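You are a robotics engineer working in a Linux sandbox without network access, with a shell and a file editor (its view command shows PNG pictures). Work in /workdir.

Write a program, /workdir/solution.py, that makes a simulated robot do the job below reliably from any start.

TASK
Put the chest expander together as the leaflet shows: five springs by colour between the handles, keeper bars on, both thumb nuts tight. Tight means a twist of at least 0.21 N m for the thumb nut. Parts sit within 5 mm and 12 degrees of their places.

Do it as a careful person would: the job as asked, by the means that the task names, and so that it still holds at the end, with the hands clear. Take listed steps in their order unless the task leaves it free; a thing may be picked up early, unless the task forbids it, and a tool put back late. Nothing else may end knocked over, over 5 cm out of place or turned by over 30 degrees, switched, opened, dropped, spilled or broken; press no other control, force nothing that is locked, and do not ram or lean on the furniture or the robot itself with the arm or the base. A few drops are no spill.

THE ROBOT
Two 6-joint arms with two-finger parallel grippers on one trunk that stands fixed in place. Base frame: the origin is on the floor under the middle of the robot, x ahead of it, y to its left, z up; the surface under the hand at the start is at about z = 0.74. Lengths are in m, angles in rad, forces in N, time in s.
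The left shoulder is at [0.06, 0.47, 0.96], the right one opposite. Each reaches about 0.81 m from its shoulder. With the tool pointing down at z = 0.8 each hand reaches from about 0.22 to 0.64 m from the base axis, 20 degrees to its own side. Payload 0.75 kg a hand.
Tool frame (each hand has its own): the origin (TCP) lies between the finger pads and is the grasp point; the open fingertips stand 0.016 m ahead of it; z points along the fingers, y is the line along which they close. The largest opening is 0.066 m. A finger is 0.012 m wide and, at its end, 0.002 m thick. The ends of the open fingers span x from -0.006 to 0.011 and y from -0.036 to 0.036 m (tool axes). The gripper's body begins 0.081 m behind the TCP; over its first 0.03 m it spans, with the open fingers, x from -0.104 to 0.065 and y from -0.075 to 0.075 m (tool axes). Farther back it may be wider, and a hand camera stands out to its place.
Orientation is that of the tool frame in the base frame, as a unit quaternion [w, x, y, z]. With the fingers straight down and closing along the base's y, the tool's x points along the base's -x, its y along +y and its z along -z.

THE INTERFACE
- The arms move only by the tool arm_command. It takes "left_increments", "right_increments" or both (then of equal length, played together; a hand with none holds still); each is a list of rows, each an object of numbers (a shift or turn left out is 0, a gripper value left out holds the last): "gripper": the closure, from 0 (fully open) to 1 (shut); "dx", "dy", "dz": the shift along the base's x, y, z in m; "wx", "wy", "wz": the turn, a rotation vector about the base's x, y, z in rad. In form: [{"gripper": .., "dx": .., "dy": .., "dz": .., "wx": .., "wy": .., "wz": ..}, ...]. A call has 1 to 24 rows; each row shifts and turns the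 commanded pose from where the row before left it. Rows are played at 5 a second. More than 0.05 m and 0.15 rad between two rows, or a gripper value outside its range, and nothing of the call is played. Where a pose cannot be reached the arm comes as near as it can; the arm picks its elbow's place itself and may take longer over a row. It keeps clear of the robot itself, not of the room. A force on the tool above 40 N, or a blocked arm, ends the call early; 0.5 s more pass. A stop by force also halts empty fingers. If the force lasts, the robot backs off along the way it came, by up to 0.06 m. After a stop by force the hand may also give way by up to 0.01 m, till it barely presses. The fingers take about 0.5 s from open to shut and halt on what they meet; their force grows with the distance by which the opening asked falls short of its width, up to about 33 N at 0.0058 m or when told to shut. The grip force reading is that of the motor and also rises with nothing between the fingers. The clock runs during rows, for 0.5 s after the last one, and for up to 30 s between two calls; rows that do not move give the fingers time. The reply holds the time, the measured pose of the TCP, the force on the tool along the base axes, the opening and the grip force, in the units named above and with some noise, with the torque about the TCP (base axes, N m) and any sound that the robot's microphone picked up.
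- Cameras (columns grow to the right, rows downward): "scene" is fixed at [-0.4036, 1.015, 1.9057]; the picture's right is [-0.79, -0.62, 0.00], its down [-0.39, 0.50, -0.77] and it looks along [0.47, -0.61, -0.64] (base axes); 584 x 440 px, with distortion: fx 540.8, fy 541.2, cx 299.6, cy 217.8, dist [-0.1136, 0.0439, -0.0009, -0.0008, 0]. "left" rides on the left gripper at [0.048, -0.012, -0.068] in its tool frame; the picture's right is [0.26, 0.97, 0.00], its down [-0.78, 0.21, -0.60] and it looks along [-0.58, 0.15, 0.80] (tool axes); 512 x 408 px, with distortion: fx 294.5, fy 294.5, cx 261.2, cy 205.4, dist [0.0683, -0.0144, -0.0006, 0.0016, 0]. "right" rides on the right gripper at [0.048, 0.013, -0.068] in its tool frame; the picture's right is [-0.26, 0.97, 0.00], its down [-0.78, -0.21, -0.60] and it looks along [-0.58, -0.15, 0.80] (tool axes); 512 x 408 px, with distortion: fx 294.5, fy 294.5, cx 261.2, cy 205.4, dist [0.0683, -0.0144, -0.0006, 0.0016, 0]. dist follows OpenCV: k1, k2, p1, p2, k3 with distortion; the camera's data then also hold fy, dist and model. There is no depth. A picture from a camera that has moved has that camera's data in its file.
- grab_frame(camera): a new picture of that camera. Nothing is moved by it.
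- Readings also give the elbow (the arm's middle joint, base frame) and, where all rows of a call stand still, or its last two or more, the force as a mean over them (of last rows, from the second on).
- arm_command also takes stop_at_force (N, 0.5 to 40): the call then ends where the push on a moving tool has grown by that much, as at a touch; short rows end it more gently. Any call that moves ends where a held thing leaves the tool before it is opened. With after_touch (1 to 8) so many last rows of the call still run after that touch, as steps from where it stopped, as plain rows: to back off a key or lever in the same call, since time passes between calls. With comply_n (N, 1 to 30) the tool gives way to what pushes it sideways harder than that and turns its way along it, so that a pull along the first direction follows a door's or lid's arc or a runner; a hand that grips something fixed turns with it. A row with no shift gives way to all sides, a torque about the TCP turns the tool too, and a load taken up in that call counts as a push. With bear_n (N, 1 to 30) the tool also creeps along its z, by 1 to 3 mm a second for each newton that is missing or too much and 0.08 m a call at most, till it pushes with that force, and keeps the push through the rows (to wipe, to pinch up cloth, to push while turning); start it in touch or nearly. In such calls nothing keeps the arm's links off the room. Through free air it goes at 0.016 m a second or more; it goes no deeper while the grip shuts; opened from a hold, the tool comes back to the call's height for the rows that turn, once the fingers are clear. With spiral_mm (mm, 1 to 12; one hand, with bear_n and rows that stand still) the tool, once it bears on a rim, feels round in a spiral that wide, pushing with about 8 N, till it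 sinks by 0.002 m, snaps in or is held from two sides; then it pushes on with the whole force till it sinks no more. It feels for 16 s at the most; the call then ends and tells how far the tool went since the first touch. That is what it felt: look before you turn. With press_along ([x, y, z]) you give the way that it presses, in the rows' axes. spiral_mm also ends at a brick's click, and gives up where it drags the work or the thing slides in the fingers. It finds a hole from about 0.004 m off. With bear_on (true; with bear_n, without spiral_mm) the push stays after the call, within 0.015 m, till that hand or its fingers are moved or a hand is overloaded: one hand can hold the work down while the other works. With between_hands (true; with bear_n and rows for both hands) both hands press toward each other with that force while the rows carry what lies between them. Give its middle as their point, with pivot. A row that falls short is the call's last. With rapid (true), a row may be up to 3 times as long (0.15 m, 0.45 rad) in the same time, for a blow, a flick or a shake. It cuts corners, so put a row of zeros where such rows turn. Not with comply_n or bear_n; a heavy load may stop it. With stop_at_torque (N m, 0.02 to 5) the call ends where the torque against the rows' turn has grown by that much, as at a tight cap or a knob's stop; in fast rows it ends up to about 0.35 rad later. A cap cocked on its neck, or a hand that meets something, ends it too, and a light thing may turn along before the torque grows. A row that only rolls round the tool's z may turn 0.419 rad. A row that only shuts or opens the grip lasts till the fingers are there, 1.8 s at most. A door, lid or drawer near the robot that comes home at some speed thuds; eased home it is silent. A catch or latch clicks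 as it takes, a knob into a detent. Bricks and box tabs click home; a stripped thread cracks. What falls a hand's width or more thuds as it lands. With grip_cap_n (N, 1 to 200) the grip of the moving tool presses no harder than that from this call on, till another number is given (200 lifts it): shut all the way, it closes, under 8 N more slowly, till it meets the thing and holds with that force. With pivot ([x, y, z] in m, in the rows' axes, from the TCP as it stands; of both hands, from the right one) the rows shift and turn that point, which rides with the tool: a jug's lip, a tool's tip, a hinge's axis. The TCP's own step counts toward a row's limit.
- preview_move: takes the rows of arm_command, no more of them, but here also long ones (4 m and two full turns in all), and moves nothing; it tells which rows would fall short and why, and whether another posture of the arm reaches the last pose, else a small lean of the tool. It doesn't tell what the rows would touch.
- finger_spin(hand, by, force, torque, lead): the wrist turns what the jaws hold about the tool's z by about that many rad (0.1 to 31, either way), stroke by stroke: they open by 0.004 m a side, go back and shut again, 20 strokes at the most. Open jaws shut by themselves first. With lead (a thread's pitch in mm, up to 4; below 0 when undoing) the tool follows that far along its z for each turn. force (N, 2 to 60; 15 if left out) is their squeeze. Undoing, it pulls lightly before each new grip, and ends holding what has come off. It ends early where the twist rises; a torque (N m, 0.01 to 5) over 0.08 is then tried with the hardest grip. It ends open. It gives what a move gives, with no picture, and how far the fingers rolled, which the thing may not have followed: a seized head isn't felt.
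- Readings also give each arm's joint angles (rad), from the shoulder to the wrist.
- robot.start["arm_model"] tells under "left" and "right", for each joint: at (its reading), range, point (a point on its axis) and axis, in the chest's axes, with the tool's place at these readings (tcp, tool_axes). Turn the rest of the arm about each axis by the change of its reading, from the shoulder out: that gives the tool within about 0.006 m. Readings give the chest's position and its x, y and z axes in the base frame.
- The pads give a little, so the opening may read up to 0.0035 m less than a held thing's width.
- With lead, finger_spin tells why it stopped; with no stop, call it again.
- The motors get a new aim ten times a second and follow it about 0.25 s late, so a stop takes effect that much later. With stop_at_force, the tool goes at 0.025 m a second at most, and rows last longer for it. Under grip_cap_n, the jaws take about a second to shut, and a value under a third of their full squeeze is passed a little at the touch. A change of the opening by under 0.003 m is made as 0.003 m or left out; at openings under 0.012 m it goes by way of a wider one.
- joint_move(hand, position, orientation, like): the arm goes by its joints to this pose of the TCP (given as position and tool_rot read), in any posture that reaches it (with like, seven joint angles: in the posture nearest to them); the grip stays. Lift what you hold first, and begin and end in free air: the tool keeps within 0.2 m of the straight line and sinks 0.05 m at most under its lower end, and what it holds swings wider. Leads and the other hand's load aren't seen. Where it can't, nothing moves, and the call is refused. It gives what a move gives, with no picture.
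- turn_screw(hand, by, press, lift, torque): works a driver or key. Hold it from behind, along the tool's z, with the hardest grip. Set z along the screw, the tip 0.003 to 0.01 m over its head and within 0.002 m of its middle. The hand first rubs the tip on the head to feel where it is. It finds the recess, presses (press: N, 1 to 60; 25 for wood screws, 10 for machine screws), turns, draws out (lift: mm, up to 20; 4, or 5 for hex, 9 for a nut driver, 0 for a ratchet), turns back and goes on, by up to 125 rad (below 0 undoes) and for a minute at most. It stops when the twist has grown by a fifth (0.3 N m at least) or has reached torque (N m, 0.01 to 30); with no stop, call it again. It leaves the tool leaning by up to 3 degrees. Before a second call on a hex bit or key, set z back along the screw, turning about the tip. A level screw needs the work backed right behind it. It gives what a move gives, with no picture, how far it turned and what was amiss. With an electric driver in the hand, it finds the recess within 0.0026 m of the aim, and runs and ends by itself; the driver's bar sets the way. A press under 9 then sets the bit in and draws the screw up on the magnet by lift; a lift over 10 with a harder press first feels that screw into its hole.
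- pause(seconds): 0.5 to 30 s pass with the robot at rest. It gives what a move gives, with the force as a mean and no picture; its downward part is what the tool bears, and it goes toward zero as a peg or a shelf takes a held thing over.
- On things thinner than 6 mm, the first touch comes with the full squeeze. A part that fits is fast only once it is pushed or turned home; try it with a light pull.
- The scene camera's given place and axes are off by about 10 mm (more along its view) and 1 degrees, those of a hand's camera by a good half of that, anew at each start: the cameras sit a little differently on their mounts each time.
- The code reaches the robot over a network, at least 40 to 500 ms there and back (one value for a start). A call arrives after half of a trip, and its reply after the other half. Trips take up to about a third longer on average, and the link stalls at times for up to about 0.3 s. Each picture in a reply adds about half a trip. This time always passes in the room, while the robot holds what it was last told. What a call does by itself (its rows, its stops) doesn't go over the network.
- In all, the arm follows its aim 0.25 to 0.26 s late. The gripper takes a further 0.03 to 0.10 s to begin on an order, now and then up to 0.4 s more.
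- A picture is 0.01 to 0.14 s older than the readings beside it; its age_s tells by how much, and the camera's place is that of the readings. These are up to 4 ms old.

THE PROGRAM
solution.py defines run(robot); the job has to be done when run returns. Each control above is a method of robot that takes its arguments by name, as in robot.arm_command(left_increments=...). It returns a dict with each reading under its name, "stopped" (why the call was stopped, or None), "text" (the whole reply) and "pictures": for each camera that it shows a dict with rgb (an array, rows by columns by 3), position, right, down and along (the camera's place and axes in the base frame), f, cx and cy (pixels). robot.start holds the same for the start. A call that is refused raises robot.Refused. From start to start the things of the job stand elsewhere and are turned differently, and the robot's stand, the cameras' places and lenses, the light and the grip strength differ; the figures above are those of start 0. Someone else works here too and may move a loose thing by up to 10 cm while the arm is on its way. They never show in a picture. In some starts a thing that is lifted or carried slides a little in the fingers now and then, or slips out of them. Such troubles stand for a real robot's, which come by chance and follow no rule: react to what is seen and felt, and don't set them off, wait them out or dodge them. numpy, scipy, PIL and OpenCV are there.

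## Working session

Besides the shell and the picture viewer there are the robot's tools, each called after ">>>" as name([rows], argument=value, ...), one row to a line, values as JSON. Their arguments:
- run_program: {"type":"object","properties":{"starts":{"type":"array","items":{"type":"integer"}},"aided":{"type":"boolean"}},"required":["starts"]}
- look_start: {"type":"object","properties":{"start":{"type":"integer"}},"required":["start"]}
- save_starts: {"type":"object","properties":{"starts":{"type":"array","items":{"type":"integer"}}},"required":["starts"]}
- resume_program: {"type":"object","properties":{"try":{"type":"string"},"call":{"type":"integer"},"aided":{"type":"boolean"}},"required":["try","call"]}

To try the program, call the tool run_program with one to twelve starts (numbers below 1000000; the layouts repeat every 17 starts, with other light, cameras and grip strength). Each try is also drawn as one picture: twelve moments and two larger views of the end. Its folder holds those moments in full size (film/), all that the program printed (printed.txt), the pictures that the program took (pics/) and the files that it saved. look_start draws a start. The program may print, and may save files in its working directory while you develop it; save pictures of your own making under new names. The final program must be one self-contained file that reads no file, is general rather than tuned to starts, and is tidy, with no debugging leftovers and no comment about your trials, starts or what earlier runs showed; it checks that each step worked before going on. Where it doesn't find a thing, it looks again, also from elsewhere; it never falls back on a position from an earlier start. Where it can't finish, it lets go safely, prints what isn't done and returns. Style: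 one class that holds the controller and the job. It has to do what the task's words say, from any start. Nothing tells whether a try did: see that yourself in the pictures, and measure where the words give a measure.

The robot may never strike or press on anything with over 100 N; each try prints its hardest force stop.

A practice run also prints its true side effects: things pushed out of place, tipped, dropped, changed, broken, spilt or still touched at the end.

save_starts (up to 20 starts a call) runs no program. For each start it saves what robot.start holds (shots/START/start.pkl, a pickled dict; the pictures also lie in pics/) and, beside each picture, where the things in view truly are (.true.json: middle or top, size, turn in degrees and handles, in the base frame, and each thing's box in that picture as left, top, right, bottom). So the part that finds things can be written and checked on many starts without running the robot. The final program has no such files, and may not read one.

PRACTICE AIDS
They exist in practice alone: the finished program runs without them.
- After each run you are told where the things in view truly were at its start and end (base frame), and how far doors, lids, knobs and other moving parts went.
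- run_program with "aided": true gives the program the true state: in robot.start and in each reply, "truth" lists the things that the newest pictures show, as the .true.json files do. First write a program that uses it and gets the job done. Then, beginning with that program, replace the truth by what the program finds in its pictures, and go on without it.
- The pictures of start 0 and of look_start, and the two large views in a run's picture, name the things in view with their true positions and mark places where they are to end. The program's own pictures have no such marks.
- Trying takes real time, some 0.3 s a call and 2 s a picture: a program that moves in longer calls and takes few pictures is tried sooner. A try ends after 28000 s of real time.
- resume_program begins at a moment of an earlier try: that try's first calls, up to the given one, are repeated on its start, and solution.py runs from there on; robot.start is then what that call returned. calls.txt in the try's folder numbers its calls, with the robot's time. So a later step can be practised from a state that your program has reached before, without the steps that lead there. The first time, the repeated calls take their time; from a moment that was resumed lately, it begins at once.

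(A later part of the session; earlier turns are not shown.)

```bash
cd /workdir; sed -n 385,580p runs/045_start333/log.txt | cut -c1-220
```

```text
814 stroke thumb nut [-0.  0. -0.] [[1.  3.  0.8]] -2.89 0.0266 0.13
   L819 l ok *ha74/0/1 *th88/0/2
821 take thumb nut 3.8 [ 4.4 -0.1 20.5] [411.4 222.  740.   -0.3   0.5 -91.4] t 1388 wall 1615
824 stroke thumb nut [-5.4  0.1 -0. ] [[-5.6  1.2  0.3]] -2.897 0.0266 0.109
   L829 l ok *ha79/0/1 *th79/0/1
833 take thumb nut 2.5 [ 2.8  0.3 21. ] [406.3 222.3 740.3  -0.2   0.3 -91.1] t 1415 wall 1724
  STOP 835 stopped in row 5 (left hand): the torque grew by the amount asked; the commanded pose is now the measured one
835 stroke thumb nut [-0.  0. -0.] [[1.  1.9 0. ]] 1.93 0.0252 -0.257
   L847 l ok *ha76/0/1 *ha90/0/1 *th93/0/1
   L852 r ok *ha89/0/1 *ha72/0/1
852 square thumb nut -0.1 -2.9 -6.5 2.9
MARK 852 852 t 1456.7
STEP t 1457 wall 1786
Next: tightening the left thumb nut
   L859 r ok *ha92/0/0
   L862 r ok *ha96/0/1
868 gripped handle 24.8 [-1.6  1.6  0.3 -0.6 -0.5  0.3]
   L874 l ok ha75/0/2 *ha85/0/1 *th86/1/2
   L878 l ok *ha73/0/2 *th81/0/2
881 take thumb nut 1.0 [ 3.9 -1.  21.6] [403.1 225.5 739.1   0.3   0.3 -91. ] t 1510 wall 1891
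884 drawn thumb nut [396.3 -20.3 737.1  -2.9   3.1  90. ] [[5.2 1.5 1.2]] [-3.6, -3.0, -0.4] [-4.4, 3.8, 0.4]
885 drawn thumb nut [395.9 -22.2 738.5  -3.8   3.9  90.1] [[4.9 1.7 0.3]] [-2.5, -1.5, -0.5] [-3.7, 3.6, 0.5]
   L887 r ok *ha88/0/2
   L889 l ok *ha74/0/3 *th85/0/1
889 skew thumb nut -13.2 -12.5 [ 4.8 -0.  21.4]
   L892 r ok *ha88/0/1
   L894 l ok *ha76/0/2 *th89/0/1
894 skew thumb nut -12.7 -8.3 [ 4.8 -0.  21.3]
   L897 r ok *ha87/0/1
   L899 l ok *ha77/0/1 *th89/0/1
899 skew thumb nut -9.5 -1.2 [ 4.8 -0.  21.3]
   L902 r ok *ha89/0/1
   L904 l ok *ha75/0/1 *th87/0/1
904 skew thumb nut -6.3 4.4 [ 4.8 -0.  21.3]
   L907 r ok *ha89/0/1
   L909 l ok *ha77/0/1 *th87/0/1
909 skew thumb nut -3.9 9.6 [ 4.9 -0.1 21.1]
911 leans thumb nut 0.28 0.05
942 tightened thumb nut 0.11718434190019347 [ 0.04  0.04  0.05  0.09  0.13 -0.07  0.09 -0.06 -0.02 -0.06 -0.04  0.1   0.12  0.04  0.12  0.13  0.1  -0.04  0.15  0.01  0.14  0.17  0.23  0.09  0.22  0.26  0.31  0.27  0.39  
   L953 l ok *ha75/0/1 *ha93/0/1 *th93/0/1
   L958 r ok *ha84/0/2 *ha75/0/1
958 square thumb nut -0.3 12.7 13.3 2.5
Trouble: the expander is out of square
MARK 958 958 t 1630.3
STEP t 1630 wall 2183
Next: tightening the left thumb nut
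   L962 r ok *ha93/0/1
   L965 r ok *ha96/0/1
970 gripped handle 24.8 [-0.2  0.2  1.1  0.   0.   0.3]
   L976 l ok ha72/0/2 *ha87/0/1 *th89/1/2
   L980 l ok *ha79/0/2 *th83/1/2
984 take thumb nut 1.0 [ 2.6  0.3 21.6] [403.  222.4 738.9   0.4   0.5 -93.7] t 1671 wall 2299
987 drawn thumb nut [399.2 -24.9 735.4  -3.1   3.   85.8] [[2.4 0.5 0.6]] [-1.6, 0.8, -2.1] [-5.3, 4.2, 0.1]
988 drawn thumb nut [397.4 -26.1 734.4  -4.1   3.6  85.6] [[ 3.  -1.1  1. ]] [2.9, 5.5, -2.2] [-2.6, 2.7, -0.3]
   L990 r ok *ha86/1/2
   L992 l ok *ha83/0/1 *th80/0/1
992 skew thumb nut 11.9 13.6 [ 2.7  0.  21.2]
   L995 r ok *ha94/0/2
   L997 l ok *ha82/0/1 *th83/0/2
997 skew thumb nut 1.7 0.1 [ 2.8  0.  20.9]
   L1000 r ok *ha94/0/1
   L1002 l ok *ha79/0/1 *th83/0/1
1002 skew thumb nut -4.1 -5.6 [ 2.6  0.  21.2]
   L1005 r ok *ha93/0/1
   L1007 l ok *ha79/0/1 *th80/0/1
1007 skew thumb nut -4.7 -6.2 [ 2.6 -0.  21.2]
   L1010 r ok *ha94/0/1
   L1012 l ok *ha76/0/0 *th81/0/1
1012 skew thumb nut -8.0 -9.1 [ 2.6  0.  21.2]
1043 tightened thumb nut 0.11718434190019347 [ 0.1   0.08  0.14  0.12  0.09  0.14 -0.03  0.11  0.09 -0.02  0.13  0.1  -0.07  0.15  0.11 -0.02  0.1  -0.03 -0.04  0.14  0.04  0.25  0.19  0.27  0.27  0.34  0.27  0.39  0.35 
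   L1054 l ok *ha78/0/0 *ha93/0/1 *th91/0/1
   L1059 r ok *ha90/0/1 *ha71/0/1
1059 square thumb nut -0.2 -5.5 -7.6 3.7
Trouble: the expander is out of square
MARK 1059 1059 t 1786.8
STEP t 1787 wall 2642
   L1063 l ok pa100/0/1 ha88/0/3 *th91/n/0
   L1066 l ok ha85/0/2 *th90/n/0
Next: tightening the left thumb nut
   L1070 r ok *ha96/0/1
   L1073 r ok *ha96/0/1
1079 gripped handle 24.8 [ 0.6  0.  -0.7  0.   0.1 -0. ]
   L1086 l ok ha79/0/1 *ha87/0/1 *th86/1/2
   L1090 l ok *ha75/0/3 *th85/1/3
1092 take thumb nut 1.0 [ 2.8 -1.8 20.6] [402.8 214.8 739.6   0.3  -0.2 -91.5] t 1853 wall 2766
1095 drawn thumb nut [389.5 -29.1 739.1  -0.9   0.4  89. ] [[ 3.7  1.8 -0.3]] [2.9, 4.3, 0.5] [1.4, -0.4, -2.0]
1096 drawn thumb nut [388.2 -30.4 739.2  -1.8   0.9  88.9] [[ 3.3  1.  -0.3]] [0.0, 1.7, -0.7] [0.4, -1.4, -1.8]
   L1098 r ok *ha93/0/1
   L1100 l ok *ha74/0/1 *th88/0/1
1100 skew thumb nut -12.4 -13.3 [ 4.3 -0.  20.1]
   L1103 r ok *ha93/0/1
   L1105 l ok *ha73/0/1 *th89/0/1
1105 skew thumb nut -11.1 -10.3 [ 4.3 -0.  20.2]
   L1108 r ok *ha93/0/1
   L1110 l ok *ha73/0/1 *th88/0/1
1110 skew thumb nut -9.1 -6.6 [ 4.2 -0.  20.2]
   L1113 r ok *ha93/0/0
   L1115 l ok *ha74/0/1 *th87/0/1
1115 skew thumb nut -7.0 -3.1 [ 4.3 -0.  20.2]
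   L1118 r ok *ha93/0/0
   L1120 l ok *ha74/0/1 *th88/0/1
1120 skew thumb nut -5.7 -0.5 [ 4.3 -0.  20.2]
1121 leans thumb nut 0.28 -0.2
  STOP 1129 stopped in row 3 (left hand): the force on the tool passed its limit at 40 N (the readings are from after the stop); the commanded pose is now the measured one
1129 tightened thumb nut 0.11718434190019347 [ 0.03  0.04  0.03 -0.   -0.04  0.09  0.04 -0.35] 0.031677374057919566 2.061 0.0252
   L1134 l ok *ha82/2/2 *th94/0/5
1137 take thumb nut 1.5 [ 1.9  1.  21.7] [403.9 206.8 740.1  -0.2  -0.2 -91.7] t 1913 wall 2949
1138 tightened thumb nut 0.11718434190019347 [] 0.0 0.998 0.027
   L1143 l ok *ha81/0/1 *th83/0/2
1145 take thumb nut 0.7 [ 2.7 -0.4 21.4] [403.6 207.  739.7   0.   -0.5 -91.9] t 1922 wall 2977
1146 tightened thumb nut 0.11718434190019347 [] 0.0 1.025 0.027
   L1157 l ok *ha76/0/3 *ha96/0/1 *th91/0/1
   L1162 r ok *ha92/0/3 *ha72/0/2
1162 square thumb nut -0.3 -7.1 -1.6 -0.7
Trouble: it does not get tight
MARK 1162 1162 t 1957.0
STEP t 1957 wall 3010
Next: running down the left thumb nut
   L1169 r ok *ha97/0/1
   L1172 r ok *ha96/0/3
1178 gripped handle 24.8 [ 0.3 -0.8  0.4 -0.1 -0.3 -0. ]
   L1184 l ok ha79/0/2 *ha94/0/0 *th86/0/2
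   L1188 l ok *ha76/0/3 *th79/1/3
1191 take thumb nut 0.9 [ 2.2  0.3 21.4] [403.8 207.1 739.9  -0.   -0.3 -91.7] t 2010 wall 3078
  STOP 1193 stopped in row 2 (left hand): the torque grew by the amount asked; the commanded pose is now the measured one
1193 stroke thumb nut [-0.  0. -0.] [[1.8 1.2 0.5]] 2.871 0.0256 -0.276
   L1205 l ok *ha76/0/3 *ha96/0/1 *th94/0/1
   L1210 r ok *ha89/0/3 *ha73/0/3
1210 square thumb nut -0.2 -4.7 -4.7 -0.4
MARK 1210 1210 t 2052.8
STEP t 2053 wall 3119
Next: tightening the left thumb nut
   L1217 r ok *ha96/0/2
   L1220 r ok *ha96/0/3
1229 gripped handle 24.8 [ 0.4 -0.4  1.1 -0.  -0.2 -0.1]
   L1235 l ok ha81/0/1 *ha94/0/1 *th86/0/2
   L1239 l ok *ha81/0/3 *th86/1/2
1242 take thumb nut 1.1 [ 3.3 -1.6 21.1] [403.6 207.3 739.8   0.2  -0.5 -92.9] t 2108 wall 3190
1245 drawn thumb nut [386.3 -32.8 739.2  -2.    0.6  87.6] [[3.5 1.7 0.6]] [2.7, 6.0, 0.4] [-1.5, 0.8, 1.6]
1246 drawn thumb nut [385.3 -35.5 738.4  -3.1   1.4  87.6] [[3.2 1.4 0.6]] [0.5, 2.4, -2.0] [-1.0, 0.9, 1.8]
   L1248 r ok *ha91/0/2
   L1250 l ok *ha74/0/2 *th87/0/1
1250 skew thumb nut -11.2 -11.1 [ 4.8 -0.2 21.3]
   L1253 r ok *ha91/0/1
   L1255 l ok *ha80/0/1 *th86/0/1
1255 skew thumb nut -10.2 -7.8 [ 4.9 -0.1 21.3]
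   L1258 r ok *ha91/0/1
   L1260 l ok *ha75/0/1 *th85/0/1
1260 skew thumb nut -9.5 -4.5 [ 4.7 -0.  21.4]
   L1263 r ok *ha92/0/0
   L1265 l ok *ha77/0/1 *th87/0/1
1265 skew thumb nut -8.2 -0.7 [ 4.8 -0.1 21.4]
   L1268 r ok *ha92/0/1
   L1270 l ok *ha77/0/1 *th86/0/1
1270 skew thumb nut -7.5 0.8 [ 4.8 -0.  21.3]
1272 leans thumb nut 0.42 0.01
1291 tightened thumb nut 0.11718434190019347 [ 0.12  0.09  0.09 -0.01 -0.01 -0.03  0.02  0.05  0.1   0.06  0.2   0.13  0.17  0.31  0.28  0.37  0.36  0.48] 0.40501911041438865 1.459 0.0252
   L1302 l ok *ha65/0/4 *ha96/0/2 *th92/0/1
   L1307 r ok *ha88/0/4 *ha71/0/3
1307 square thumb nut -0.2 -4.1 -1.9 2.9
Trouble: the expander is out of square
MARK 1307 1307 t 2210.2
STEP t 2210 wall 3415
Next: tightening the left thumb nut
   L1311 r ok *ha89/0/2
   L1314 r ok *ha95/0/4
1322 gripped handle 24.8 [-0.9 -0.3 -0.8 -0.1 -0.7 -0.1]
   L1328 l ok ha80/0/2 *ha92/0/1 *th85/0/2
   L1332 l ok *ha72/0/2 *th83/1/2
1334 take thumb nut 0.9 [ 2.2 -1.5 19.5] [404.9 206.9 739.7   0.5  -0.1 -93.7] t 2252 wall 3473
1337 drawn thumb nut [386.  -36.3 738.8  -2.5   1.6  85.8] [[ 4.9  1.7 -1.1]] [1.0, 2.0, -0.8] [-5.0, 3.7, -0.3]
1338 drawn thumb nut [385.7 -38.2 738.   -3.7   2.2  85.5] [[ 3.9  0.3 -1.1]] [1.0, 2.7, 1.1] [-4.4, 3.0, -0.8]
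   L1340 r ok *ha92/0/3
   L1342 l ok *ha82/0/2 *th84/0/1
1342 skew thumb nut -6.6 -4.8 [ 4.7 -0.2 18.7]
   L1345 r ok *ha92/0/1
   L1347 l ok *ha81/0/2 *th88/0/1
1347 skew thumb nut -7.0 -5.1 [ 4.7 -0.2 18.6]
   L1350 r ok *ha92/0/1
   L1352 l ok *ha80/0/1 *th85/0/1
1352 skew thumb nut -7.4 -5.1 [ 4.7 -0.2 18.6]
   L1355 r ok *ha90/0/0
   L1357 l ok *ha79/0/1 *th84/0/1
1357 skew thumb nut -6.4 -2.2 [ 4.7 -0.2 18.6]
   L1360 r ok *ha91/0/0
   L1362 l ok *ha78/0/1 *th85/0/1
1362 skew thumb nut -6.7 -2.3 [ 4.7 -0.2 18.6]
1364 leans thumb nut 0.32 0.04
1381 tightened thumb nut 0.11718434190019347 [-0.14 -0.02 -0.02  0.01 -0.09  0.07 -0.    0.18  0.01  0.09  0.19  0.19  0.23  0.32  0.37  0.41] 0.36888048335364615 1.559 0.0252
   L1392 l ok *ha64/0/2 *ha90/0/1 *th93/0/1
   L1397 r ok *ha75/0/5 *ha71/0/4
1397 square thumb nut -0.1 -2.1 -4.4 2.3
The left thumb nut has taken a twist of 0.37 N m.
MARK 1397 1397 t 2350.2
STEP t 2350 wall 3688
Next: putting on the right thumb nut
```

```bash
cd /workdir; cat src/f_job.py
```

```text
    # -------------------------------------------------------------- handles, springs and keepers

    def watch(self, arm):
        """Points an arm's camera along the springs, from beyond the pegs of its handle."""
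        handle = arm.handle.pose
        pose = self.viewpoint(arm, carry(handle, (0, 0, 0.02)), 0.2, yaw_of(handle) + np.pi, (0.4, 0.25))
        if pose is None:
            raise RuntimeError("the handle is out of reach")
        if np.abs(twist(inverse(pose) @ self.tool(arm)) / ([0.015] * 3 + [0.1] * 3)).max() > 1:
            self.travel(arm, pose)

    def inspect(self, *parts):
        """Looks at both handles and at these parts from both ends of the expander."""
        unseen = self.handles + list(parts)
        for arm in self.arms:
            self.watch(arm)
            self.grip(arm, self.OPEN)
            self.look(arm, *self.handles, *[part for part in parts if part is not self.other(arm).nut])
            unseen = [part for part in unseen if id(part) not in self.view.fits]
        self.miss_parts(unseen)

    @staticmethod
    def miss_parts(parts):
        for part in parts:
            part.missing = not part.holder
        if parts:
            raise RuntimeError(f"a {parts[0].name} cannot be made out")

    def first_place(self):
        return self.site @ flat(0.12, 0, 0, np.pi)

    def put_first(self):
        """Lays the first handle at the site, which is chosen anew by all that has been seen so far."""
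        self.site = self.choose_site()
        self.bring(self.handles[0], self.first_place, self.left, 0.001)
        if not self.handles[0].missing:
            self.relate(self.handles[0])

    def is_first_laid(self):
        """Whether the first handle is at the site and leaves room for the second; each try asks for less room."""
        middle = self.level(self.handles[0].pose) @ flat(0.12, 0, 0)
        return (self.off(self.handles[0], self.first_place()) < 0.015
                and self.room(middle[:2, 3], yaw_of(middle)) > 0.004 - 0.001 * self.tries["the first handle"])

    def turn_first(self):
        """Turns the first handle toward the second, to which springs already tie it."""
        first, second = (handle.pose[:3, 3] for handle in self.handles)
        self.bring(self.handles[0], lambda: flat(*first, bearing(second - first)), self.left, 0.001)

    def facing(self):
        """The second handle's place."""
        return self.level(self.handles[0].pose) @ flat(0.24, 0, 0, np.pi)

    def pegs(self, spring):
        """Where the spring's eyes belong: right, then left."""
        y = PITCH * (self.springs.index(spring) - 2)
        return np.array([carry(arm.handle.pose, (0, arm.side * y, 0.01125)) for arm in (self.right, self.left)])

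    def span(self, spring):
        """By how much the spring's pegs are farther apart than its eyes."""
        return np.linalg.norm(np.diff(self.pegs(spring), axis=0)) - 0.24

    def mismatch(self):
        """How far the pegs are from a spring's length apart; sideways counts half."""
        second, place = self.handles[1].pose, self.facing()
        return max(*[abs(self.span(spring)) for spring in self.springs], np.linalg.norm((second - place)[:3, 3]) / 2,
                   0.02 * abs(wrap(yaw_of(second) - yaw_of(place))))

    def seat(self, part):
        """The part's pose in the finished expander."""
        if part in self.springs:
            right, left = self.pegs(part)
            return flat(*(left + right) / 2, bearing(left - right))
        lot, height = (self.keepers, 0.0125) if part in self.keepers else (self.nuts, 0.022)
        return self.level(self.handles[lot.index(part)].pose) @ flat(0, 0, height)

    def is_seated(self, part):
        """Whether a part is on its pegs. A nut may still be high on its stud; beside it, it could not be so near."""
        if part not in self.parts:
            return True
        if part.pose is None or part.holder:
            return False
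        if part in self.springs:
            eyes = carry(part.pose, EYES)
            return min(np.linalg.norm(order - self.pegs(part), axis=1).max() for order in (eyes, eyes[::-1])) < 0.005
        if part in self.nuts:
            return self.is_over_stud(part, part.pose) and self.height(part) < 0.011 and part.pose[2, 2] > 0.96
        return self.off(part, raised(self.seat(part), 0.002)) < 0.005

    def way_to_seat(self, part, arm):
        """The way for an arm to take a part straight to its seat: nuts held upright, springs by their right end."""
        seat = self.seat(part)

        def suits(hold, end):
            if part in self.springs:
                return (inverse(seat) @ end @ hold.pose)[0, 3] < -0.07
            return not hold.lean and (part in self.keepers or not hold.tilt)

        return self.best_way(part, seat, arm, suits)

    def in_the_way(self, part):
        work = self.footprint([SimpleNamespace(model=WHOLE)], [self.site])
        return (self.footprint([part], margin=0.01) & work).any()

    def park(self, part, arm):
        """One carry toward a free place near an arm. A keeper bar that lies far out is drawn in first."""
        nearest = min(self.arms, key=lambda hand: self.distance(hand, part.pose[:2, 3]))
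        stroke = self.stroke(part, nearest) if part.model is self.bars[0] else 0
        if stroke > 0.012 and not self.best_way(part, part.pose, nearest, lambda hold, end: abs(hold.lean) < 0.2):
            self.rake(part, nearest, stroke)
            return
        spot = self.slots(part)[0] if part in self.springs else self.parking(part, arm)
        self.bring(part, lambda: spot, arm)

    def inward(self, keeper, arm):
        """The keeper bar's level pose with its x toward an arm."""
        return min(self.alike(keeper, self.level(keeper.pose)),
                   key=lambda pose: self.distance(arm, carry(pose, (0.01, 0, 0))[:2]))

    def stroke(self, keeper, arm):
        """How far a keeper bar can slide toward an arm till it is within easy reach or near another thing."""
        bar = self.inward(keeper, arm)
        others = [part for part in self.parts if part is not keeper and self.place(part)[2, 3] > bar[2, 3] - 0.004]
        taken = self.footprint(others, margin=0.012)
        for stroke in np.arange(0, 0.1, 0.005):
            pose = bar @ flat(stroke + 0.005, 0, 0)
            if self.distance(arm, pose[:2, 3]) < 0.56 or (self.footprint([keeper], [pose]) & taken).any():
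                break
        return stroke

    def rake(self, keeper, arm, stroke):
        """Draws a keeper bar toward an arm, with both open fingertips behind it."""
        def tips(x, z):
            return self.inward(keeper, arm) @ downward((x, 0, z), 0, tilt) @ frame(-TIP)

        tilt = np.clip(5 * (self.distance(arm, keeper.pose[:2, 3]) - 0.535), 0.4, 0.75)
        for place in ((0.04, 0.09), (-0.01, 0.03)):
            self.travel(arm, tips(*place))
            if not self.look(arm, keeper):
                self.miss_parts([keeper])
        self.settle(arm, tips(-0.026, 0.025), 0.002, height=0.003)
        self.move(arm, tips(-0.026, 0.009))
        self.settle(arm, tips(-0.026, 0.006), 0.002, height=0.001, tries=4)
        self.report("behind", keeper, stroke, six(inverse(tips(-0.026, 0.006)) @ self.tool(arm)), self.reply[arm.name + "_contact_force"])
        self.move(arm, tips(stroke - 0.018, 0.006), pace=0.4)
        self.report("raked", keeper, six(inverse(tips(stroke - 0.018, 0.006)) @ self.tool(arm)), self.reply[arm.name + "_contact_force"])
        keeper.pose = frame(stroke * self.inward(keeper, arm)[:3, 0]) @ keeper.pose
        self.shake([keeper], 0.004)
        self.move(arm, tips(-0.018, 0.04), pace=0.5)
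        self.move(arm, tips(0.03, 0.08))
        keeper.missing = not self.look(arm, keeper)
        self.report("lies", keeper, six(keeper.pose))

    def topple(self, keeper):
        """Takes a keeper bar that stands on its side to a free place and leans it over there."""
        arm = min(self.arms, key=lambda arm: self.distance(arm, keeper.pose[:2, 3]))
        spot = self.parking(keeper, arm)
        way = self.best_way(keeper, spot, arm)
        if way is None:
            self.bring(keeper, lambda: spot, arm)
            return
        self.pick(keeper, way)
        self.travel(arm, self.carrying(arm, way.goal, 0.04), pace=0.7)
        outward = (spot[:3, 3] - arm.points[1]) @ way.goal[:3, 0] > 0
        self.tip(arm, way.goal @ frame(rotation=(0, -0.6 if outward else 0.6, 0)), TABLE, 0.008)

    def mate(self, part, arm, marks, entry, depth, bite):
        """Picks a part and lowers it over its pegs, bite by bite, until its marks have come from the entry to the
        depth. Both are heights over its seat."""
        way, other = self.way_to_seat(part, arm), self.other(arm)
        if way is None:
            raise RuntimeError("it is out of reach")
        turned = inverse(self.seat(part)) @ way.goal
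        handles, seen = (arm.handle, (other if part in self.springs else arm).handle), set()
        self.pick(part, way)
        if part not in self.nuts:
            self.watch(other)

        def goal(rise):
            pose = self.carrying(arm, self.seat(part) @ turned, rise)
            if pose[2, 2] > -0.85 or abs(part.pose[1, 2] - arm.hold.pose[2, 1]) > 0.35:
                raise RuntimeError("it sits askew in the hand")
            return pose

        def gaps():
            return carry(self.place(part), marks) - carry(self.seat(part) @ turned, marks)

        def observe(what, *needed):
            seen.discard(id(part))
            self.check_hold(arm, arm.handle)
            seen.update(self.view.fits)
            if part not in self.nuts:
                self.look(other, part, *self.handles)
                seen.update(self.view.fits)
            self.report(what, part, mm(gaps()).ravel(), six(part.pose @ arm.hold.pose))
            self.miss_parts([thing for thing in (part, *needed) if id(thing) not in seen])
            if part in self.springs and abs(self.span(part)) > 0.003:
                raise RuntimeError("the handles have shifted")

        self.travel(arm, self.aloft(arm, goal(0.075)), pace=0.6)
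        observe("high")
        self.move(arm, goal(entry + 0.02), pace=0.6)
        for _ in range(4):
            observe("over")
            self.move(arm, goal(entry + 0.007), pace=0.5)
            for _ in range(3):
                self.settle(arm, goal(entry + 0.003), 0.001, carry(part.pose, marks), tries=6)
                observe("hover", *handles)
                if np.linalg.norm(gaps()[:, :2], axis=1).max() < 0.0017:
                    break
            self.settle(arm, goal(entry + 0.003), 0.0007, carry(part.pose, marks), 0.002)
            aside = np.eye(4)
            for k in range(8):
                target = max(depth, min(gaps()[:, 2].mean(), entry) - bite)
                self.nudge(arm, aside @ goal(target), carry(part.pose, marks), touch=True, pace=0.1)
                height = gaps()[:, 2].mean()
                self.report("lowered", part, mm(gaps()).ravel(), self.reply[arm.name + "_contact_force"])
                if height < depth + 0.003:
                    break
                if height > target + 0.6 * bite:
                    aside = frame(turn((0, 0, 2.4 * k))[0] * 0.0004 * np.sqrt(k))
                    self.settle(arm, aside @ goal(height + 0.002), 0.0007, carry(part.pose, marks), tries=4)
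            self.doubt[part.at, part.at] += self.slid(part, 0.5)
            observe("down")
            if np.linalg.norm(gaps()[:, :2], axis=1).max() < 0.004 and gaps()[:, 2].max() < depth + 0.0043 and (
                    part in self.springs or self.place(part)[2, 2] > 0.99):
                return
            self.move(arm, raised(self.tool(arm), entry + 0.012 - gaps()[:, 2].min()), pace=0.4)
        raise RuntimeError("it does not go on")

    def put_on(self, part, arm, marks, entry):
        self.mate(part, arm, marks, entry, 0.002, 0.006)
        self.let_go(arm)
        part.missing = not self.look(arm, part, *self.handles)
        self.report("sits", part, six(inverse(self.seat(part)) @ part.pose), self.is_seated(part), mm(self.mismatch()))

    def put_spring(self, spring):
        self.put_on(spring, self.right, EYES, 0.023 if spring is self.springs[2] else 0.012)

    def put_keeper(self, arm):
        """Puts a keeper bar on, if all springs prove to be on. What is then fixed needs no place of its own."""
        if all(keeper in self.parts for keeper in self.keepers):
            self.inspect(*self.springs)
            self.report("inspected", arm.keeper, [self.is_seated(spring) for spring in self.springs])
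            if not all(map(self.is_seated, self.springs)):
                raise RuntimeError("a spring is off its pegs")
        if not self.is_seated(arm.keeper):
            self.put_on(arm.keeper, arm, HOLES, 0.0205)
        self.watch(arm)
        self.look(arm, arm.keeper, arm.handle)                                  # from here both its ends show
        if arm.keeper.missing or not self.is_seated(arm.keeper):
            raise RuntimeError("it does not lie on its pegs")
        self.parts.remove(arm.keeper)
        arm.handle.model = self.barred
        if self.other(arm).keeper not in self.parts:
            self.table &= ~self.footprint(self.springs, margin=0.02)
            self.parts = [part for part in self.parts if part not in self.springs]

    # -------------------------------------------------------------------------------- the nuts

    def start_nut(self, arm):
        """Sets a nut on its stud and gives it a first turn while pressing."""
        self.mate(arm.nut, arm, np.zeros((1, 3)), 0.0115, 0.0055, 0.003)
        self.hand_over(arm.nut, None)
        arm.part = None
        if self.tool(arm)[2, 2] < -0.995:
            self.roll(arm, min(self.wound(arm) + 2.9, 2.0), 0.25)
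        self.grip(arm, 0.048)
        self.rise(arm)
        self.shake([arm.handle], 0.002)
        self.shake([arm.nut], 0.002, 0.002)
        arm.nut.missing = not self.look(arm, arm.nut, arm.handle)
        self.report("started", arm.nut, six(inverse(self.seat(arm.nut)) @ arm.nut.pose))

    def steady(self, arm):
        """Holds a handle by its grip, so that the other hand can turn a nut against it."""
        way = self.best_way(arm.handle, arm.handle.pose, arm, lambda hold, end: not hold.tilt and not hold.lean)
        if way is None:
            raise RuntimeError("the handle is out of reach")
        self.grasp(arm.handle, way)
        arm.part = None
        self.relax(arm)

    def tie(self, arm):
        """Tells the filter that a nut sits upright on its stud."""
        def expect():
            rates = self.place_rates(arm.nut) - self.place_rates(arm.handle)
            return inverse(arm.handle.pose) @ arm.nut.pose, adjoint(inverse(arm.nut.pose)) @ rates

        pose = expect()[0]
        self.fuse(expect, flat(0, 0, pose[2, 3], yaw_of(pose)), spread(1, 1, 0, 0.03, 0.03, 0) / 0.0003 ** 2)

    def jostle(self, arm, held=False):
< truncated lines 295-323 >
...elf, arm, wound, force):
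        """Winds the open hand back, centres it on the nut and shuts it."""
        self.roll(arm, self.wound(arm) - wound)
        self.see_nut(arm)
        goal = self.nut_pose(arm, yaw_of(self.tool(arm)))
        self.settle(arm, goal, 0.0012, tries=6)
        self.relax(arm)
        self.report("take", arm.nut, mm(self.height(arm.nut)), mm(carry(inverse(self.tool(arm)), arm.nut.pose[:3, 3])), six(arm.handle.pose), self.lap())
        if np.linalg.norm(self.miss(arm, goal)) > 0.005:
            raise RuntimeError("the fingers do not get to it")
        self.grip(arm, 0.0, grip_cap_n=force)
        if not 0.021 < arm.width < 0.03:
            raise RuntimeError("the fingers missed it")

    def leave_nut(self, arm):
        self.jostle(arm, held=True)
        self.release(arm)

    def come_to_nut(self, arm):
        """Takes hold of the far handle with the other hand, and lowers the open fingers round a nut."""
        self.steady(self.other(arm))
        yaw = yaw_of(arm.handle.pose) + np.pi
        self.travel(arm, raised(self.nut_pose(arm, yaw), 0.02))
        self.grip(arm, 0.048)
        arm.drag = arm.drag or np.mean([self.inch(arm) for _ in range(10)])
        self.jostle(arm)
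        self.see_nut(arm)
        self.move(arm, raised(self.nut_pose(arm, yaw), 0.003), pace=0.5)

    def hands_off(self, arm):
        """Lets go of the far handle, lifts both hands and looks at the expander and the nut."""
        self.rise(self.other(arm))
        self.rise(arm)
        self.jostle(arm)
        self.rests(arm.handle, TABLE)
        self.inspect(arm.nut)
        self.check_nut(arm)
        self.report("square", arm.nut, mm(self.height(arm.nut)), mm(self.skew(arm)), mm(self.skew(self.other(arm))), mm(self.span(self.springs[2])))

    def run_down(self, arm):
        """Turns a nut stroke by stroke with a light grip until it bears on the keeper. Keeps the stud in its place."""
        self.come_to_nut(arm)
        home, low = self.level(arm.handle.pose), 0
        for _ in range(14):
            self.take_nut(arm, 2.9, 20)
            height = self.height(arm.nut)
            aside = carry(inverse(home), carry(self.tool(arm), self.NUT))[1]
            shift = -aside * home[:3, 1] * (abs(aside) > 0.004) - (0, 0, 0.003 * (height > 0.0063))
            if shift.any():
                self.nudge(arm, frame(shift) @ self.tool(arm), touch=True, pace=0.5)
            stopped = self.roll(arm, self.wound(arm) + 2.9, 0.25, stop_at_torque=0.07)
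            self.report("stroke", arm.nut, mm(shift), mm(self.miss(arm, self.nut_pose(arm, 0))), self.wound(arm), arm.width, self.tq(arm))
            self.leave_nut(arm)
            low += height < 0.0015
            if stopped or low > 2:
                break
        self.hands_off(arm)
        arm.down = self.height(arm.nut) < 0.0025
        if not arm.down:
            raise RuntimeError("it does not run down")

    def skew(self, arm):
        """How far the other handle's stud lies beside the middle line of an arm's handle."""
        return (inverse(self.level(self.place(arm.handle))) @ self.place(self.other(arm).handle))[1, 3]

    def square(self, arm):
        """Takes up the play of the eyes, which sets the handles parallel. The first nut to be tight also fixes
        the angle of the springs, so until then the holding hand steers that angle. Gives the skew it has reached."""
        other = self.other(arm)
        push = self.place(other.handle)[:3, 0] * (0.008 if other.tight else -0.008)
        for _ in range(2):
            self.nudge(other, frame(push) @ self.tool(other), touch=True, pace=0.4)
            self.report("drawn", arm.nut, six(self.place(other.handle)), mm(self.miss(arm, self.nut_pose(arm, 0))), self.reply[other.name + "_contact_force"], self.reply[arm.name + "_contact_force"])
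        for _ in range(0 if other.tight else 5):
            for hand in self.arms:
                self.doubt[hand.at_play, hand.at_play] += np.diag(self.PLAY ** 2)       # the links give under the pull
            self.look(other, other.handle)
            self.jostle(arm, held=True)
            self.see_nut(arm)
            self.report("skew", arm.nut, mm(self.skew(arm)), mm(self.skew(other)), mm(carry(inverse(self.tool(arm)), arm.nut.pose[:3, 3])))
            if id(arm.handle) not in self.view.fits or abs(self.skew(arm) - self.bent) < 0.0015:
                break
            self.roll(other, np.clip(0.8 * (self.bent - self.skew(arm)) / 0.325, -0.1, 0.1), 0.03)
        torque = self.reply[other.name + "_moment"][2]
        if not other.tight and torque > -0.1:
            self.roll(other, -(min(torque, 0.35) + 0.15) / self.STIFFNESS)       # it leans against the coming twist
            self.report("leans", arm.nut, torque, self.reply[other.name + "_moment"][2])
        return self.skew(arm)

    def inch(self, arm):
        """Turns the wrist on by a little and gives its motor's torque."""
        self.roll(arm, 0.06, still=2)
        return -chain(arm, arm.joints)[0][:3, 2] @ self.reply[arm.name + "_moment"]

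    def tighten(self, arm):
        """Turns the held nut in until the twist is ample or the fingers slip.
        Gives the greatest twist, which counts only if the nut has stayed between the pads."""
        readings, twists, pulling = [], np.zeros(1), True
        while self.wound(arm) > -2.9 and not arm.adrift and arm.width > 0.022:
            readings.append(self.inch(arm) - arm.drag)
            twists = np.convolve(readings, np.ones(3) / 3)
            if twists.max() > 1.7 * self.TWIST or (twists > 0.8 * self.TWIST).sum() >= 10:
                break
            if pulling and twists.max() > 0.6 * self.TWIST:
                self.relax(self.other(arm))
                pulling = False
        self.report("tightened", arm.nut, arm.drag, np.round(readings, 2), twists.max(), self.wound(arm), arm.width)
        greatest = twists.max() * (arm.width > 0.022)
        self.leave_nut(arm)
        return greatest

    def fasten(self, arm):
        """Backs a nut off, squares the expander and tightens the nut."""
        self.come_to_nut(arm)
        self.take_nut(arm, 1.0, 200)
        self.roll(arm, -1.5, 0.15)
        reached = self.square(arm)
        greatest = self.tighten(arm)
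        for _ in range(2):
            if greatest < 1.5 * self.TWIST:                                     # a newly centred grip holds more
                self.take_nut(arm, 1.0, 200)
                greatest = max(greatest, self.tighten(arm))
        self.hands_off(arm)
        if greatest < 1.2 * self.TWIST or self.height(arm.nut) > 0.003:
            arm.down = greatest > 0.5 * self.TWIST and self.height(arm.nut) < 0.003
            raise RuntimeError("it does not get tight")
        error = self.skew(arm) - self.SPARE
        if abs(error) > self.leeway + 0.0012 * self.other(arm).tight:
            self.bent, self.leeway = np.clip((self.bent + reached - error) / 2, -0.007, 0.005), self.leeway * 1.15
            raise RuntimeError("the expander is out of square")
        arm.tight = True
        print(f"The {arm.name} thumb nut has taken a twist of {greatest:.2f} N m.")

    def turning_place(self, arm):
        """A place on an arm's emptied board where the hand has room to tilt sideways, along the pose's x."""
        middle = self.boards[self.arms.index(arm)].pose[:3, 3]
        spot = min((middle + (x, arm.side * 0.04, BOARD) for x in np.linspace(-0.06, 0.06, 5)),
                   key=lambda spot: abs(self.distance(arm, spot[:2]) - 0.43))
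        return flat(*spot, bearing(spot - arm.points[1]) + arm.side * 1.3)

    def turn_up(self, arm):
        """Takes a tumbled nut to a turning place, or there tips it back by up to a quarter turn."""
        nut, model = arm.nut, arm.nut.model
        if self.distance(arm, self.turning_place(arm)[:2, 3]) > 0.52:
            arm = self.other(arm)
        spot = self.turning_place(arm)
        if not model.period:
            self.forget(nut, flat(*nut.pose[:3, 3], yaw_of(spot)), self.shaken(nut, 0.002, 0.001))
        if np.linalg.norm((nut.pose - spot)[:3, 3]) > 0.03 or abs(wrap(yaw_of(nut.pose) - yaw_of(spot))) > 0.35:
            self.bring(nut, lambda: spot, arm)
            return
        self.pick(nut, SimpleNamespace(arm=arm, hold=model.slanted))
        middle = frame((0, 0, model.middle * 1e-3))
        goal = nut.home @ middle @ frame(rotation=(0, -min(model.angle, 1.38), 0)) @ inverse(middle)
        self.tip(arm, goal, nut.home[2, 3], 0.004)

    # --------------------------------------------------------------------------------- the job

    def plan(self):
        """Finds all parts, chooses where to build and gives each arm the handle, keeper and nut of its end."""
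        self.survey()
        self.handles.sort(key=lambda handle: handle.pose[1, 3])
        self.relate(self.handles[0])
        self.site = self.choose_site()
        for lot in (self.keepers, self.nuts):
            lot.sort(key=lambda part: -self.distance(self.right, part.pose[:2, 3]))
        for arm, handle, keeper, nut in zip(self.arms, self.handles, self.keepers, self.nuts):
            arm.handle, arm.keeper, arm.nut = handle, keeper, nut

    def steps(self):
        """The steps that are not done, as name, part and action, in the leaflet's order."""
        first, second = self.handles
        bare = all(keeper in self.parts for keeper in self.keepers)
        loose = [k for k in (2, 1, 3, 0, 4) if bare and not self.is_seated(self.springs[k])]
        if loose and self.mismatch() > (0.0017 if len(loose) == 5 else 0.0024):
            if len(loose) == 5 and not self.is_first_laid():
                yield "the first handle", first, self.put_first
            if len(loose) < 5 and abs(self.skew(self.left)) > 0.012:
                yield "turning the first handle", first, self.turn_first
            yield "the second handle", second, partial(self.bring, second, self.facing, self.right, 0.0007, True)
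        for arm in (self.right, self.left):
            for part in (arm.keeper, arm.nut):
                if not self.is_seated(part) and (loose and self.in_the_way(part)
                                                 or not part.model.angle and not self.way_to_seat(part, arm)):
                    yield f"fetching the {arm.name} {part.name}", part, partial(self.park, part, arm)
        for k in loose:
            spring, name = self.springs[k], f"spring {k + 1} ({self.springs[k].name})"
            if k == loose[0] and not self.way_to_seat(spring, self.right):
                yield "fetching " + name, spring, partial(self.park, spring, self.right)
            yield name, spring, partial(self.put_spring, spring)
        for arm in self.arms:
            if arm.keeper.model.angle:
                yield f"laying the {arm.name} keeper bar flat", arm.keeper, partial(self.topple, arm.keeper)
            if arm.keeper in self.parts:
                yield f"the {arm.name} keeper bar", arm.keeper, partial(self.put_keeper, arm)
        for arm in self.arms:
            if arm.nut.model.angle:
                yield f"turning up the {arm.name} thumb nut", arm.nut, partial(self.turn_up, arm)
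            if not arm.down and not self.is_seated(arm.nut):
                yield f"putting on the {arm.name} thumb nut", arm.nut, partial(self.start_nut, arm)
            if not arm.down:
                yield f"running down the {arm.name} thumb nut", arm.nut, partial(self.run_down, arm)
            if not arm.tight:
                yield f"tightening the {arm.name} thumb nut", arm.nut, partial(self.fasten, arm)

    def empty_hands(self):
        """Brings both hands up, open and empty; what they hold is laid down."""
        for arm in self.arms:
            part = arm.part
            if part in self.handles and self.place(part)[2, 3] < TABLE + 0.015:
                self.let_go(arm)
                part.missing = True
            self.rise(arm)
            if arm.part and arm.width < arm.hold.width - 0.006:
                self.hand_over(part, None)
                arm.part, part.missing = None, True
            elif arm.part:
                homes = (self.slots(part) if part in self.springs else []) + ([] if part.home is None else [part.home])
                home = min((pose for home in homes for pose in self.alike(part, home)),
                           key=lambda pose: strain(arm, pose @ arm.hold.pose))
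                self.lay(arm, lambda: home)
            if arm.width < self.OPEN - 0.004:
                self.grip(arm, self.OPEN)
        for arm in self.arms:
            arm.adrift |= np.abs(arm.bias - self.SAG)[[0, 3, 4, 5]].max() > 0.013
            if arm.adrift:
                self.rest(arm)

    def slots(self, spring):
        """The free places for a spring on the rails of its board, the nearest to the right arm first."""
        others = [part for part in self.springs if part is not spring and part.pose is not None and not part.holder]
        taken = self.footprint(others, margin=0.008)
        slots = [self.boards[1].pose @ flat(0, 0.042 * k, 0.01925) for k in range(-2, 3)]
        slots.sort(key=lambda slot: self.distance(self.right, slot[:2, 3]))
        overlaps = [(self.footprint([spring], [slot]) & taken).sum() for slot in slots]
        return [slot for slot, overlap in zip(slots, overlaps) if overlap == min(overlaps)]

    def next_step(self):
        """Finds whatever has gone missing and does the first step that is not done."""
        self.empty_hands()
        if self.site is None:
            self.plan()
        suspect = self.undone[0][1] if self.failures % 3 == 2 else None
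        for arm in self.arms if suspect else ():
            self.doubt[arm.at_offsets, arm.at_offsets] += np.eye(6) * 0.005 ** 2
        for part in self.parts:
            if part.pose is None or part.missing or part is suspect:
                self.find(part, afresh=part is suspect)
        self.undone = list(self.steps())
        for name, _, action in self.undone[:1]:
            print("Next:", name)
            self.tries[name] += 1
            action()

    def work(self):
        """Does step after step as long as that gets on, then takes the empty hands aside and tells the outcome."""
        while self.undone and self.failures < 10 and max(self.tries.values(), default=0) < 16:
            self.failures = 0 if self.attempt(self.next_step) else self.failures + 1
        if not self.attempt(self.empty_hands):
            self.attempt(self.empty_hands)
        for arm in self.arms:
            self.attempt(partial(self.rest, arm))
        names = [name for name, _, _ in self.undone]
        print("Not done: " + ", ".join(names) if names else "The chest expander is put together.")

    @staticmethod
    def attempt(action):
        """Tells whether the action went through."""
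        try:
            action()
        except Exception as trouble:
            print("Trouble:", trouble)
            return False
        return True
```

```bash
cd /workdir; sed -n 1,70p runs/045_start335/log.txt | cut -c1-260; cat src/d_survey.py
```

```text
MARK 0 0 t 0.0
STEP t 0 wall 1
13 fingers left 3 1.0
   L16 l ok *pa94/n/0
   L19 l ok *pa99/n/0 *ha86/n/0 *ha-- *ke98/n/0 *ke98/n/0 *th97/n/0 *th86/n/0
22 realigned keeper bar {0: 245, 0.028: 46, -0.028: 13}
22 realigned keeper bar {0: 131, 0.028: 35, -0.028: -6}
   L22 l ok *pa100/0/1 *ha89/0/2 *ha-- *ke98/0/1 *ke99/0/1 *th97/0/1 *th94/0/0
25 realigned keeper bar {0: 388, 0.028: 122, -0.028: 154}
25 realigned keeper bar {0: 255, 0.028: 134, -0.028: 89}
   L25 l ok *pa100/0/1 *ha93/0/1 *ha-- *ke99/0/1 *ke98/0/1 *th97/0/1 *th--
28 realigned keeper bar {0: 108, 0.028: -14, -0.028: -10}
28 realigned keeper bar {0: 103, 0.028: 29, -0.028: 29}
   L28 l ok *pa99/0/2 *ha94/0/2 *ha92/n/0 *ke86/0/0 *ke87/0/1 *th89/0/1 *th98/0/1
31 realigned keeper bar {0: 161, 0.028: 31, -0.028: 33}
31 realigned keeper bar {0: 124, 0.028: 35, -0.028: 35}
   L31 l ok *pa99/0/1 *ha93/0/1 *ha92/0/0 *ke94/0/0 *ke90/0/1 *th-- *th--
31 toured left 0.7 [-0.3  0.1  2.8]
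40 fingers right 3 1.0
   L43 r ok *da76/n/0
   L46 r ok *da78/n/0 *re82/n/0 *bl78/n/0 *bl75/n/0 *ye80/n/0 *ye82/n/0
   L49 r ok *da78/2/3 *re85/0/3 *bl83/0/2 *bl82/0/2 *ye83/0/2 *ye87/0/1
52 rejected blue spring True 2 2.1 0.64 0.86
   L52 r ok *da82/0/4 *re82/2/2 *bl-- *bl77/2/2 *ye83/2/2 *ye85/2/2
55 rejected red spring True 2 3.5 0.69 0.56
   L55 r ok *da75/3/4 *ha-- *ha-- *re-- *bl80/2/3 *bl-- *ye73/2/3 *ye79/2/3
   L59 r ok *da84/1/4 *ha-- *ha88/0/2 *re-- *bl81/0/2 *bl-- *ye63/1/3 *ye--
59 toured right 5.5 [-0.8 -1.6  3.5]
   L62 r ok *da78/n/0 *re81/n/0 *bl81/n/0 *bl79/n/0 *ye86/n/0 *ye85/n/0
   L65 r ok *da79/0/3 *re85/2/3 *bl81/2/3 *bl91/2/3 *ye85/2/2 *ye84/2/2
   L68 r ok *da78/1/4 *re89/0/4 *bl80/0/1 *bl72/0/3 *ye86/0/2 *ye88/0/2
   L71 r ok *da68/0/3 *ha-- *ha-- *re64/1/2 *bl-- *bl76/1/2 *ye83/1/2 *ye68/1/2
   L74 r ok *da84/0/3 *ha-- *ha-- *re-- *bl64/1/2 *bl78/1/2 *ye-- *ye66/0/3
74 toured right 5.3 [ 1.  -6.6  3.1]
   L77 r ok *da75/n/0 *re82/n/0 *bl77/n/0 *bl79/n/0 *ye86/n/0 *ye86/n/0
   L80 r ok *da72/0/2 *re86/2/3 *bl82/2/3 *bl83/1/4 *ye85/2/2 *ye84/2/2
   L83 r ok *da88/0/5 *re89/1/4 *bl78/1/3 *bl-- *ye88/1/3 *ye87/1/3
   L86 r ok *da72/2/4 *ha-- *ha-- *re72/2/2 *bl63/1/4 *bl83/2/3 *ye74/0/3 *ye74/0/2
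   L89 r ok pa92/0/5 *da90/0/3 *ha-- *ha92/3/2 *re-- *bl-- *bl-- *ye-- *ye--
89 toured right 7.4 [ 9.1 -2.   6.8]
   L92 r ok *da81/0/3 *ha88/0/3
site [452. -44. 740.   0.   0.  92.]
Next: the first handle
   L96 l ok ha100/0/1 *ha85/3/2
Trouble: it has been moved
MARK 96 96 t 184.1
STEP t 184 wall 169
Next: the first handle
   L99 l ok ha92/0/1 *ha89/0/1
   L102 l ok *ha93/0/1
108 gripped handle 23.5 [-0.8 -1.3 -0.4  0.2 -0.2 -0.1]
   L114 l ok ha97/0/1 *ha90/0/1
114 held handle 23.5 [ 0.3 -0.1  0.9  0.1  0.5  0. ]
117 laid handle [-0.5 -0.3  3.2 -0.4  0.2 -0.2] [-2.3, 4.2, -2.5]
   L123 l ok ha89/0/1 *ha93/0/1
123 lies handle [ 0.1  0.1 -0.  -0.  -0.  -0. ]
   L127 r ok *da83/0/1 *ha92/3/2
MARK 127 127 t 227.5
STEP t 228 wall 200
Next: the first handle
   L132 l ok ha95/0/1 *ha82/3/2
Trouble: it has been moved
MARK 132 132 t 240.7
STEP t 241 wall 210
Next: the second handle
132 stopover handle left [348.   4. 740.   0.   0.  90.] 0 0
   L136 l ok *ha94/0/2 ha85/0/1 ke100/0/1 ke98/0/1
   L139 l ok *ha95/0/1 ha87/0/1 ke100/0/1
147 gripped handle 23.5 [ 0.2 -0.9 -1.7  0.2  0.1 -0.1]
   L154 l ok *ha88/0/2 ha100/0/1
    # ---------------------------------------------------------------------------- the overview

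    def calibrate(self, arm):
        """Shows a camera its own fingers before several backgrounds."""
        images = []
        for swing, y in ((0, 0.35), (0.8, 0.35), (-0.8, 0.3), (0, 0.15), (0.8, 0.45), (-0.4, 0.5), (1.4, 0.25)):
            if not arm.calibrated:
                self.travel(arm, downward((0.36, arm.side * y, 1.05), np.pi + arm.side * swing))
                images.append(self.picture(arm))
                if len(images) > 2:
                    self.find_fingers(arm, images)
        if not arm.calibrated:
            raise RuntimeError(f"the {arm.name} camera does not show its fingers")

    def tour(self, arm, board, lot, views):
        """Calibrates an arm afresh on a board and the parts about it, adding the pictures to the views.
        Tells whether they agree with each other."""
        def look_from(pose, *parts):
            if pose is None:
                return []
            self.travel(arm, pose)
            self.look(arm, *parts)
            views.append(SimpleNamespace(arm=arm, joints=arm.joints, lens=arm.lens,
                                         image=self.view.image, valid=self.view.valid))
            return [fit.surprise for fit in self.view.fits.values()]

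        for x, y, z in itertools.product((0.33, 0.42, 0.25), (0.35, 0.25, 0.45), (1.08, 1.0)):
            if board.pose is None:
                look_from(downward((x, arm.side * y, z), np.pi), board)
        if board.pose is None:
            raise RuntimeError(f"the {board.name} is not to be seen")
        middle, surprises = board.pose[:3, 3], []
        self.unlearn(arm, lot)
        for x, y, distance, swing in ((0, 0, 0.38, 0), (-0.04, 0.05, 0.3, 0.5), (0.02, 0, 0.3, -0.5),
                                      (-0.05, -0.17, 0.36, 0), (-0.1, -0.3, 0.42, -0.2)):
            spot = (middle if board.pose is None else board.pose[:3, 3]) + (x, arm.side * y, 0)
            shared = self.handles if arm is self.right and y < -0.1 else []
            surprises += look_from(self.viewpoint(arm, spot, distance, np.pi + arm.side * swing), *lot, *shared)
        self.report("toured", arm, np.mean(np.square(surprises)).round(1), mm(arm.shift))
        return board.pose is not None and np.mean(np.square(surprises)) < 3.5

    def survey(self):
        """Finds all parts, calibrates both arms on them and maps the bare table."""
        views, (pale, dark) = [], self.boards
        lots = self.handles + [pale] + self.keepers + self.nuts, [dark] + self.springs     # a handle may hide an edge
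        for arm, board, lot in zip(self.arms, self.boards, lots):
            self.calibrate(arm)
            for _ in range(3):
                if self.tour(arm, board, lot, views):
                    break
        for part in self.parts:
            if part.pose is None:
                self.find(part)
        self.map_table(views)

    def relate(self, handle):
        """Takes one picture of a handle together with the spring board, which ties the two arms' views together."""
        pose = self.viewpoint(self.right, 0.55 * handle.pose[:3, 3] + 0.45 * self.boards[1].pose[:3, 3], 0.42)
        if pose is not None:
            self.travel(self.right, pose)
            self.look(self.right, handle, self.boards[1])

    def find(self, part, afresh=False):
        """Seeks a part, first about where it was last seen, then over both halves of the table.
        A new place counts once two pictures agree on it."""
        spots = [] if part.pose is None else [np.r_[part.pose[:2, 3], TABLE]] * 2
        if afresh:
            self.forget(part, None)
        middle = (self.boards[0].pose[:3, 3] + self.boards[1].pose[:3, 3]) / 2
        side = -1 if part in self.springs else 1
        spots += [middle + (x, half * y, 0)
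                  for half in (side, -side) for y in (0.33, 0.13, 0.48) for x in (-0.07, 0.08)]
        sightings = []
        for k, spot in enumerate(spots):
            for distance, swing in ((0.3, 0.35), (0.24, -0.45)):
                arm = min(self.arms, key=lambda arm: self.distance(arm, spot[:2]))
                pose = self.viewpoint(arm, spot, distance, np.pi - swing * (-1) ** k)
                if pose is None:
                    break
                self.travel(arm, pose)
                if part.pose is not None and self.look(arm, part):
                    return
                self.forget(part, None)
                if not self.look(arm, part):
                    break
                spot = part.pose[:3, 3]
                if any(np.linalg.norm(spot - seen) < 0.012 for seen in sightings):
                    return
                sightings.append(spot)
                if len(sightings) < 3:
                    spots.insert(k + 1, spot)
                self.forget(part, None)
        raise RuntimeError(f"a {part.name} is not to be seen")

    @staticmethod
    def footprint(parts, poses=None, margin=0.0):
        """The cells of the map that these parts cover."""
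        cells = np.zeros(MAP_SIZE[::-1], np.uint8)
        for part, pose in zip(parts, poses or [part.pose for part in parts]):
            corners = ground_plan(grown(part.model, margin), pose)
            cv2.fillConvexPoly(cells, np.rint((corners - MAP_CORNER) / MAP_PITCH).astype(np.int32), 1)
        return cells > 0

    def map_table(self, views):
        """Marks the cells that have the table's own colour, or that only a part or a board covers."""
        covered = self.footprint(self.parts, margin=0.012)
        around = self.footprint(self.boards, margin=0.05) & ~covered
        votes = np.zeros(covered.shape)
        for view in views:
            camera = frame(view.arm.shift) @ chain(view.arm, view.joints + view.arm.offsets)[0] @ view.arm.mount
            view.image = cv2.GaussianBlur(view.image, (0, 0), 1.2)
            image, valid = from_above(view, camera, TABLE, MAP_CORNER, MAP_SIZE, MAP_PITCH)
            if (valid & around).sum() > 200:
                ratio = np.log(image.clip(5) / np.median(image[valid & around], axis=0))
                alike = (np.ptp(ratio, axis=2) < 0.17) & (np.abs(ratio.mean(2) + 0.05) < 0.45)
                votes += valid * np.where(alike, 1.5, -1)
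        bare = cv2.morphologyEx((votes > 0).astype(np.uint8), cv2.MORPH_OPEN, np.ones((3, 3)))
        count, labels = cv2.connectedComponents(bare)
        bare = np.isin(labels, [k for k in range(1, count) if (labels[around] == k).sum() > 50])
        known = np.argwhere(bare | self.footprint(self.boards))[:, ::-1].astype(np.int32)
        hull = cv2.fillConvexPoly(np.zeros(bare.shape, np.uint8), cv2.convexHull(known), 1)
        self.table = (cv2.morphologyEx((bare | covered).astype(np.uint8), cv2.MORPH_CLOSE, np.ones((5, 5))) & hull) > 0
```

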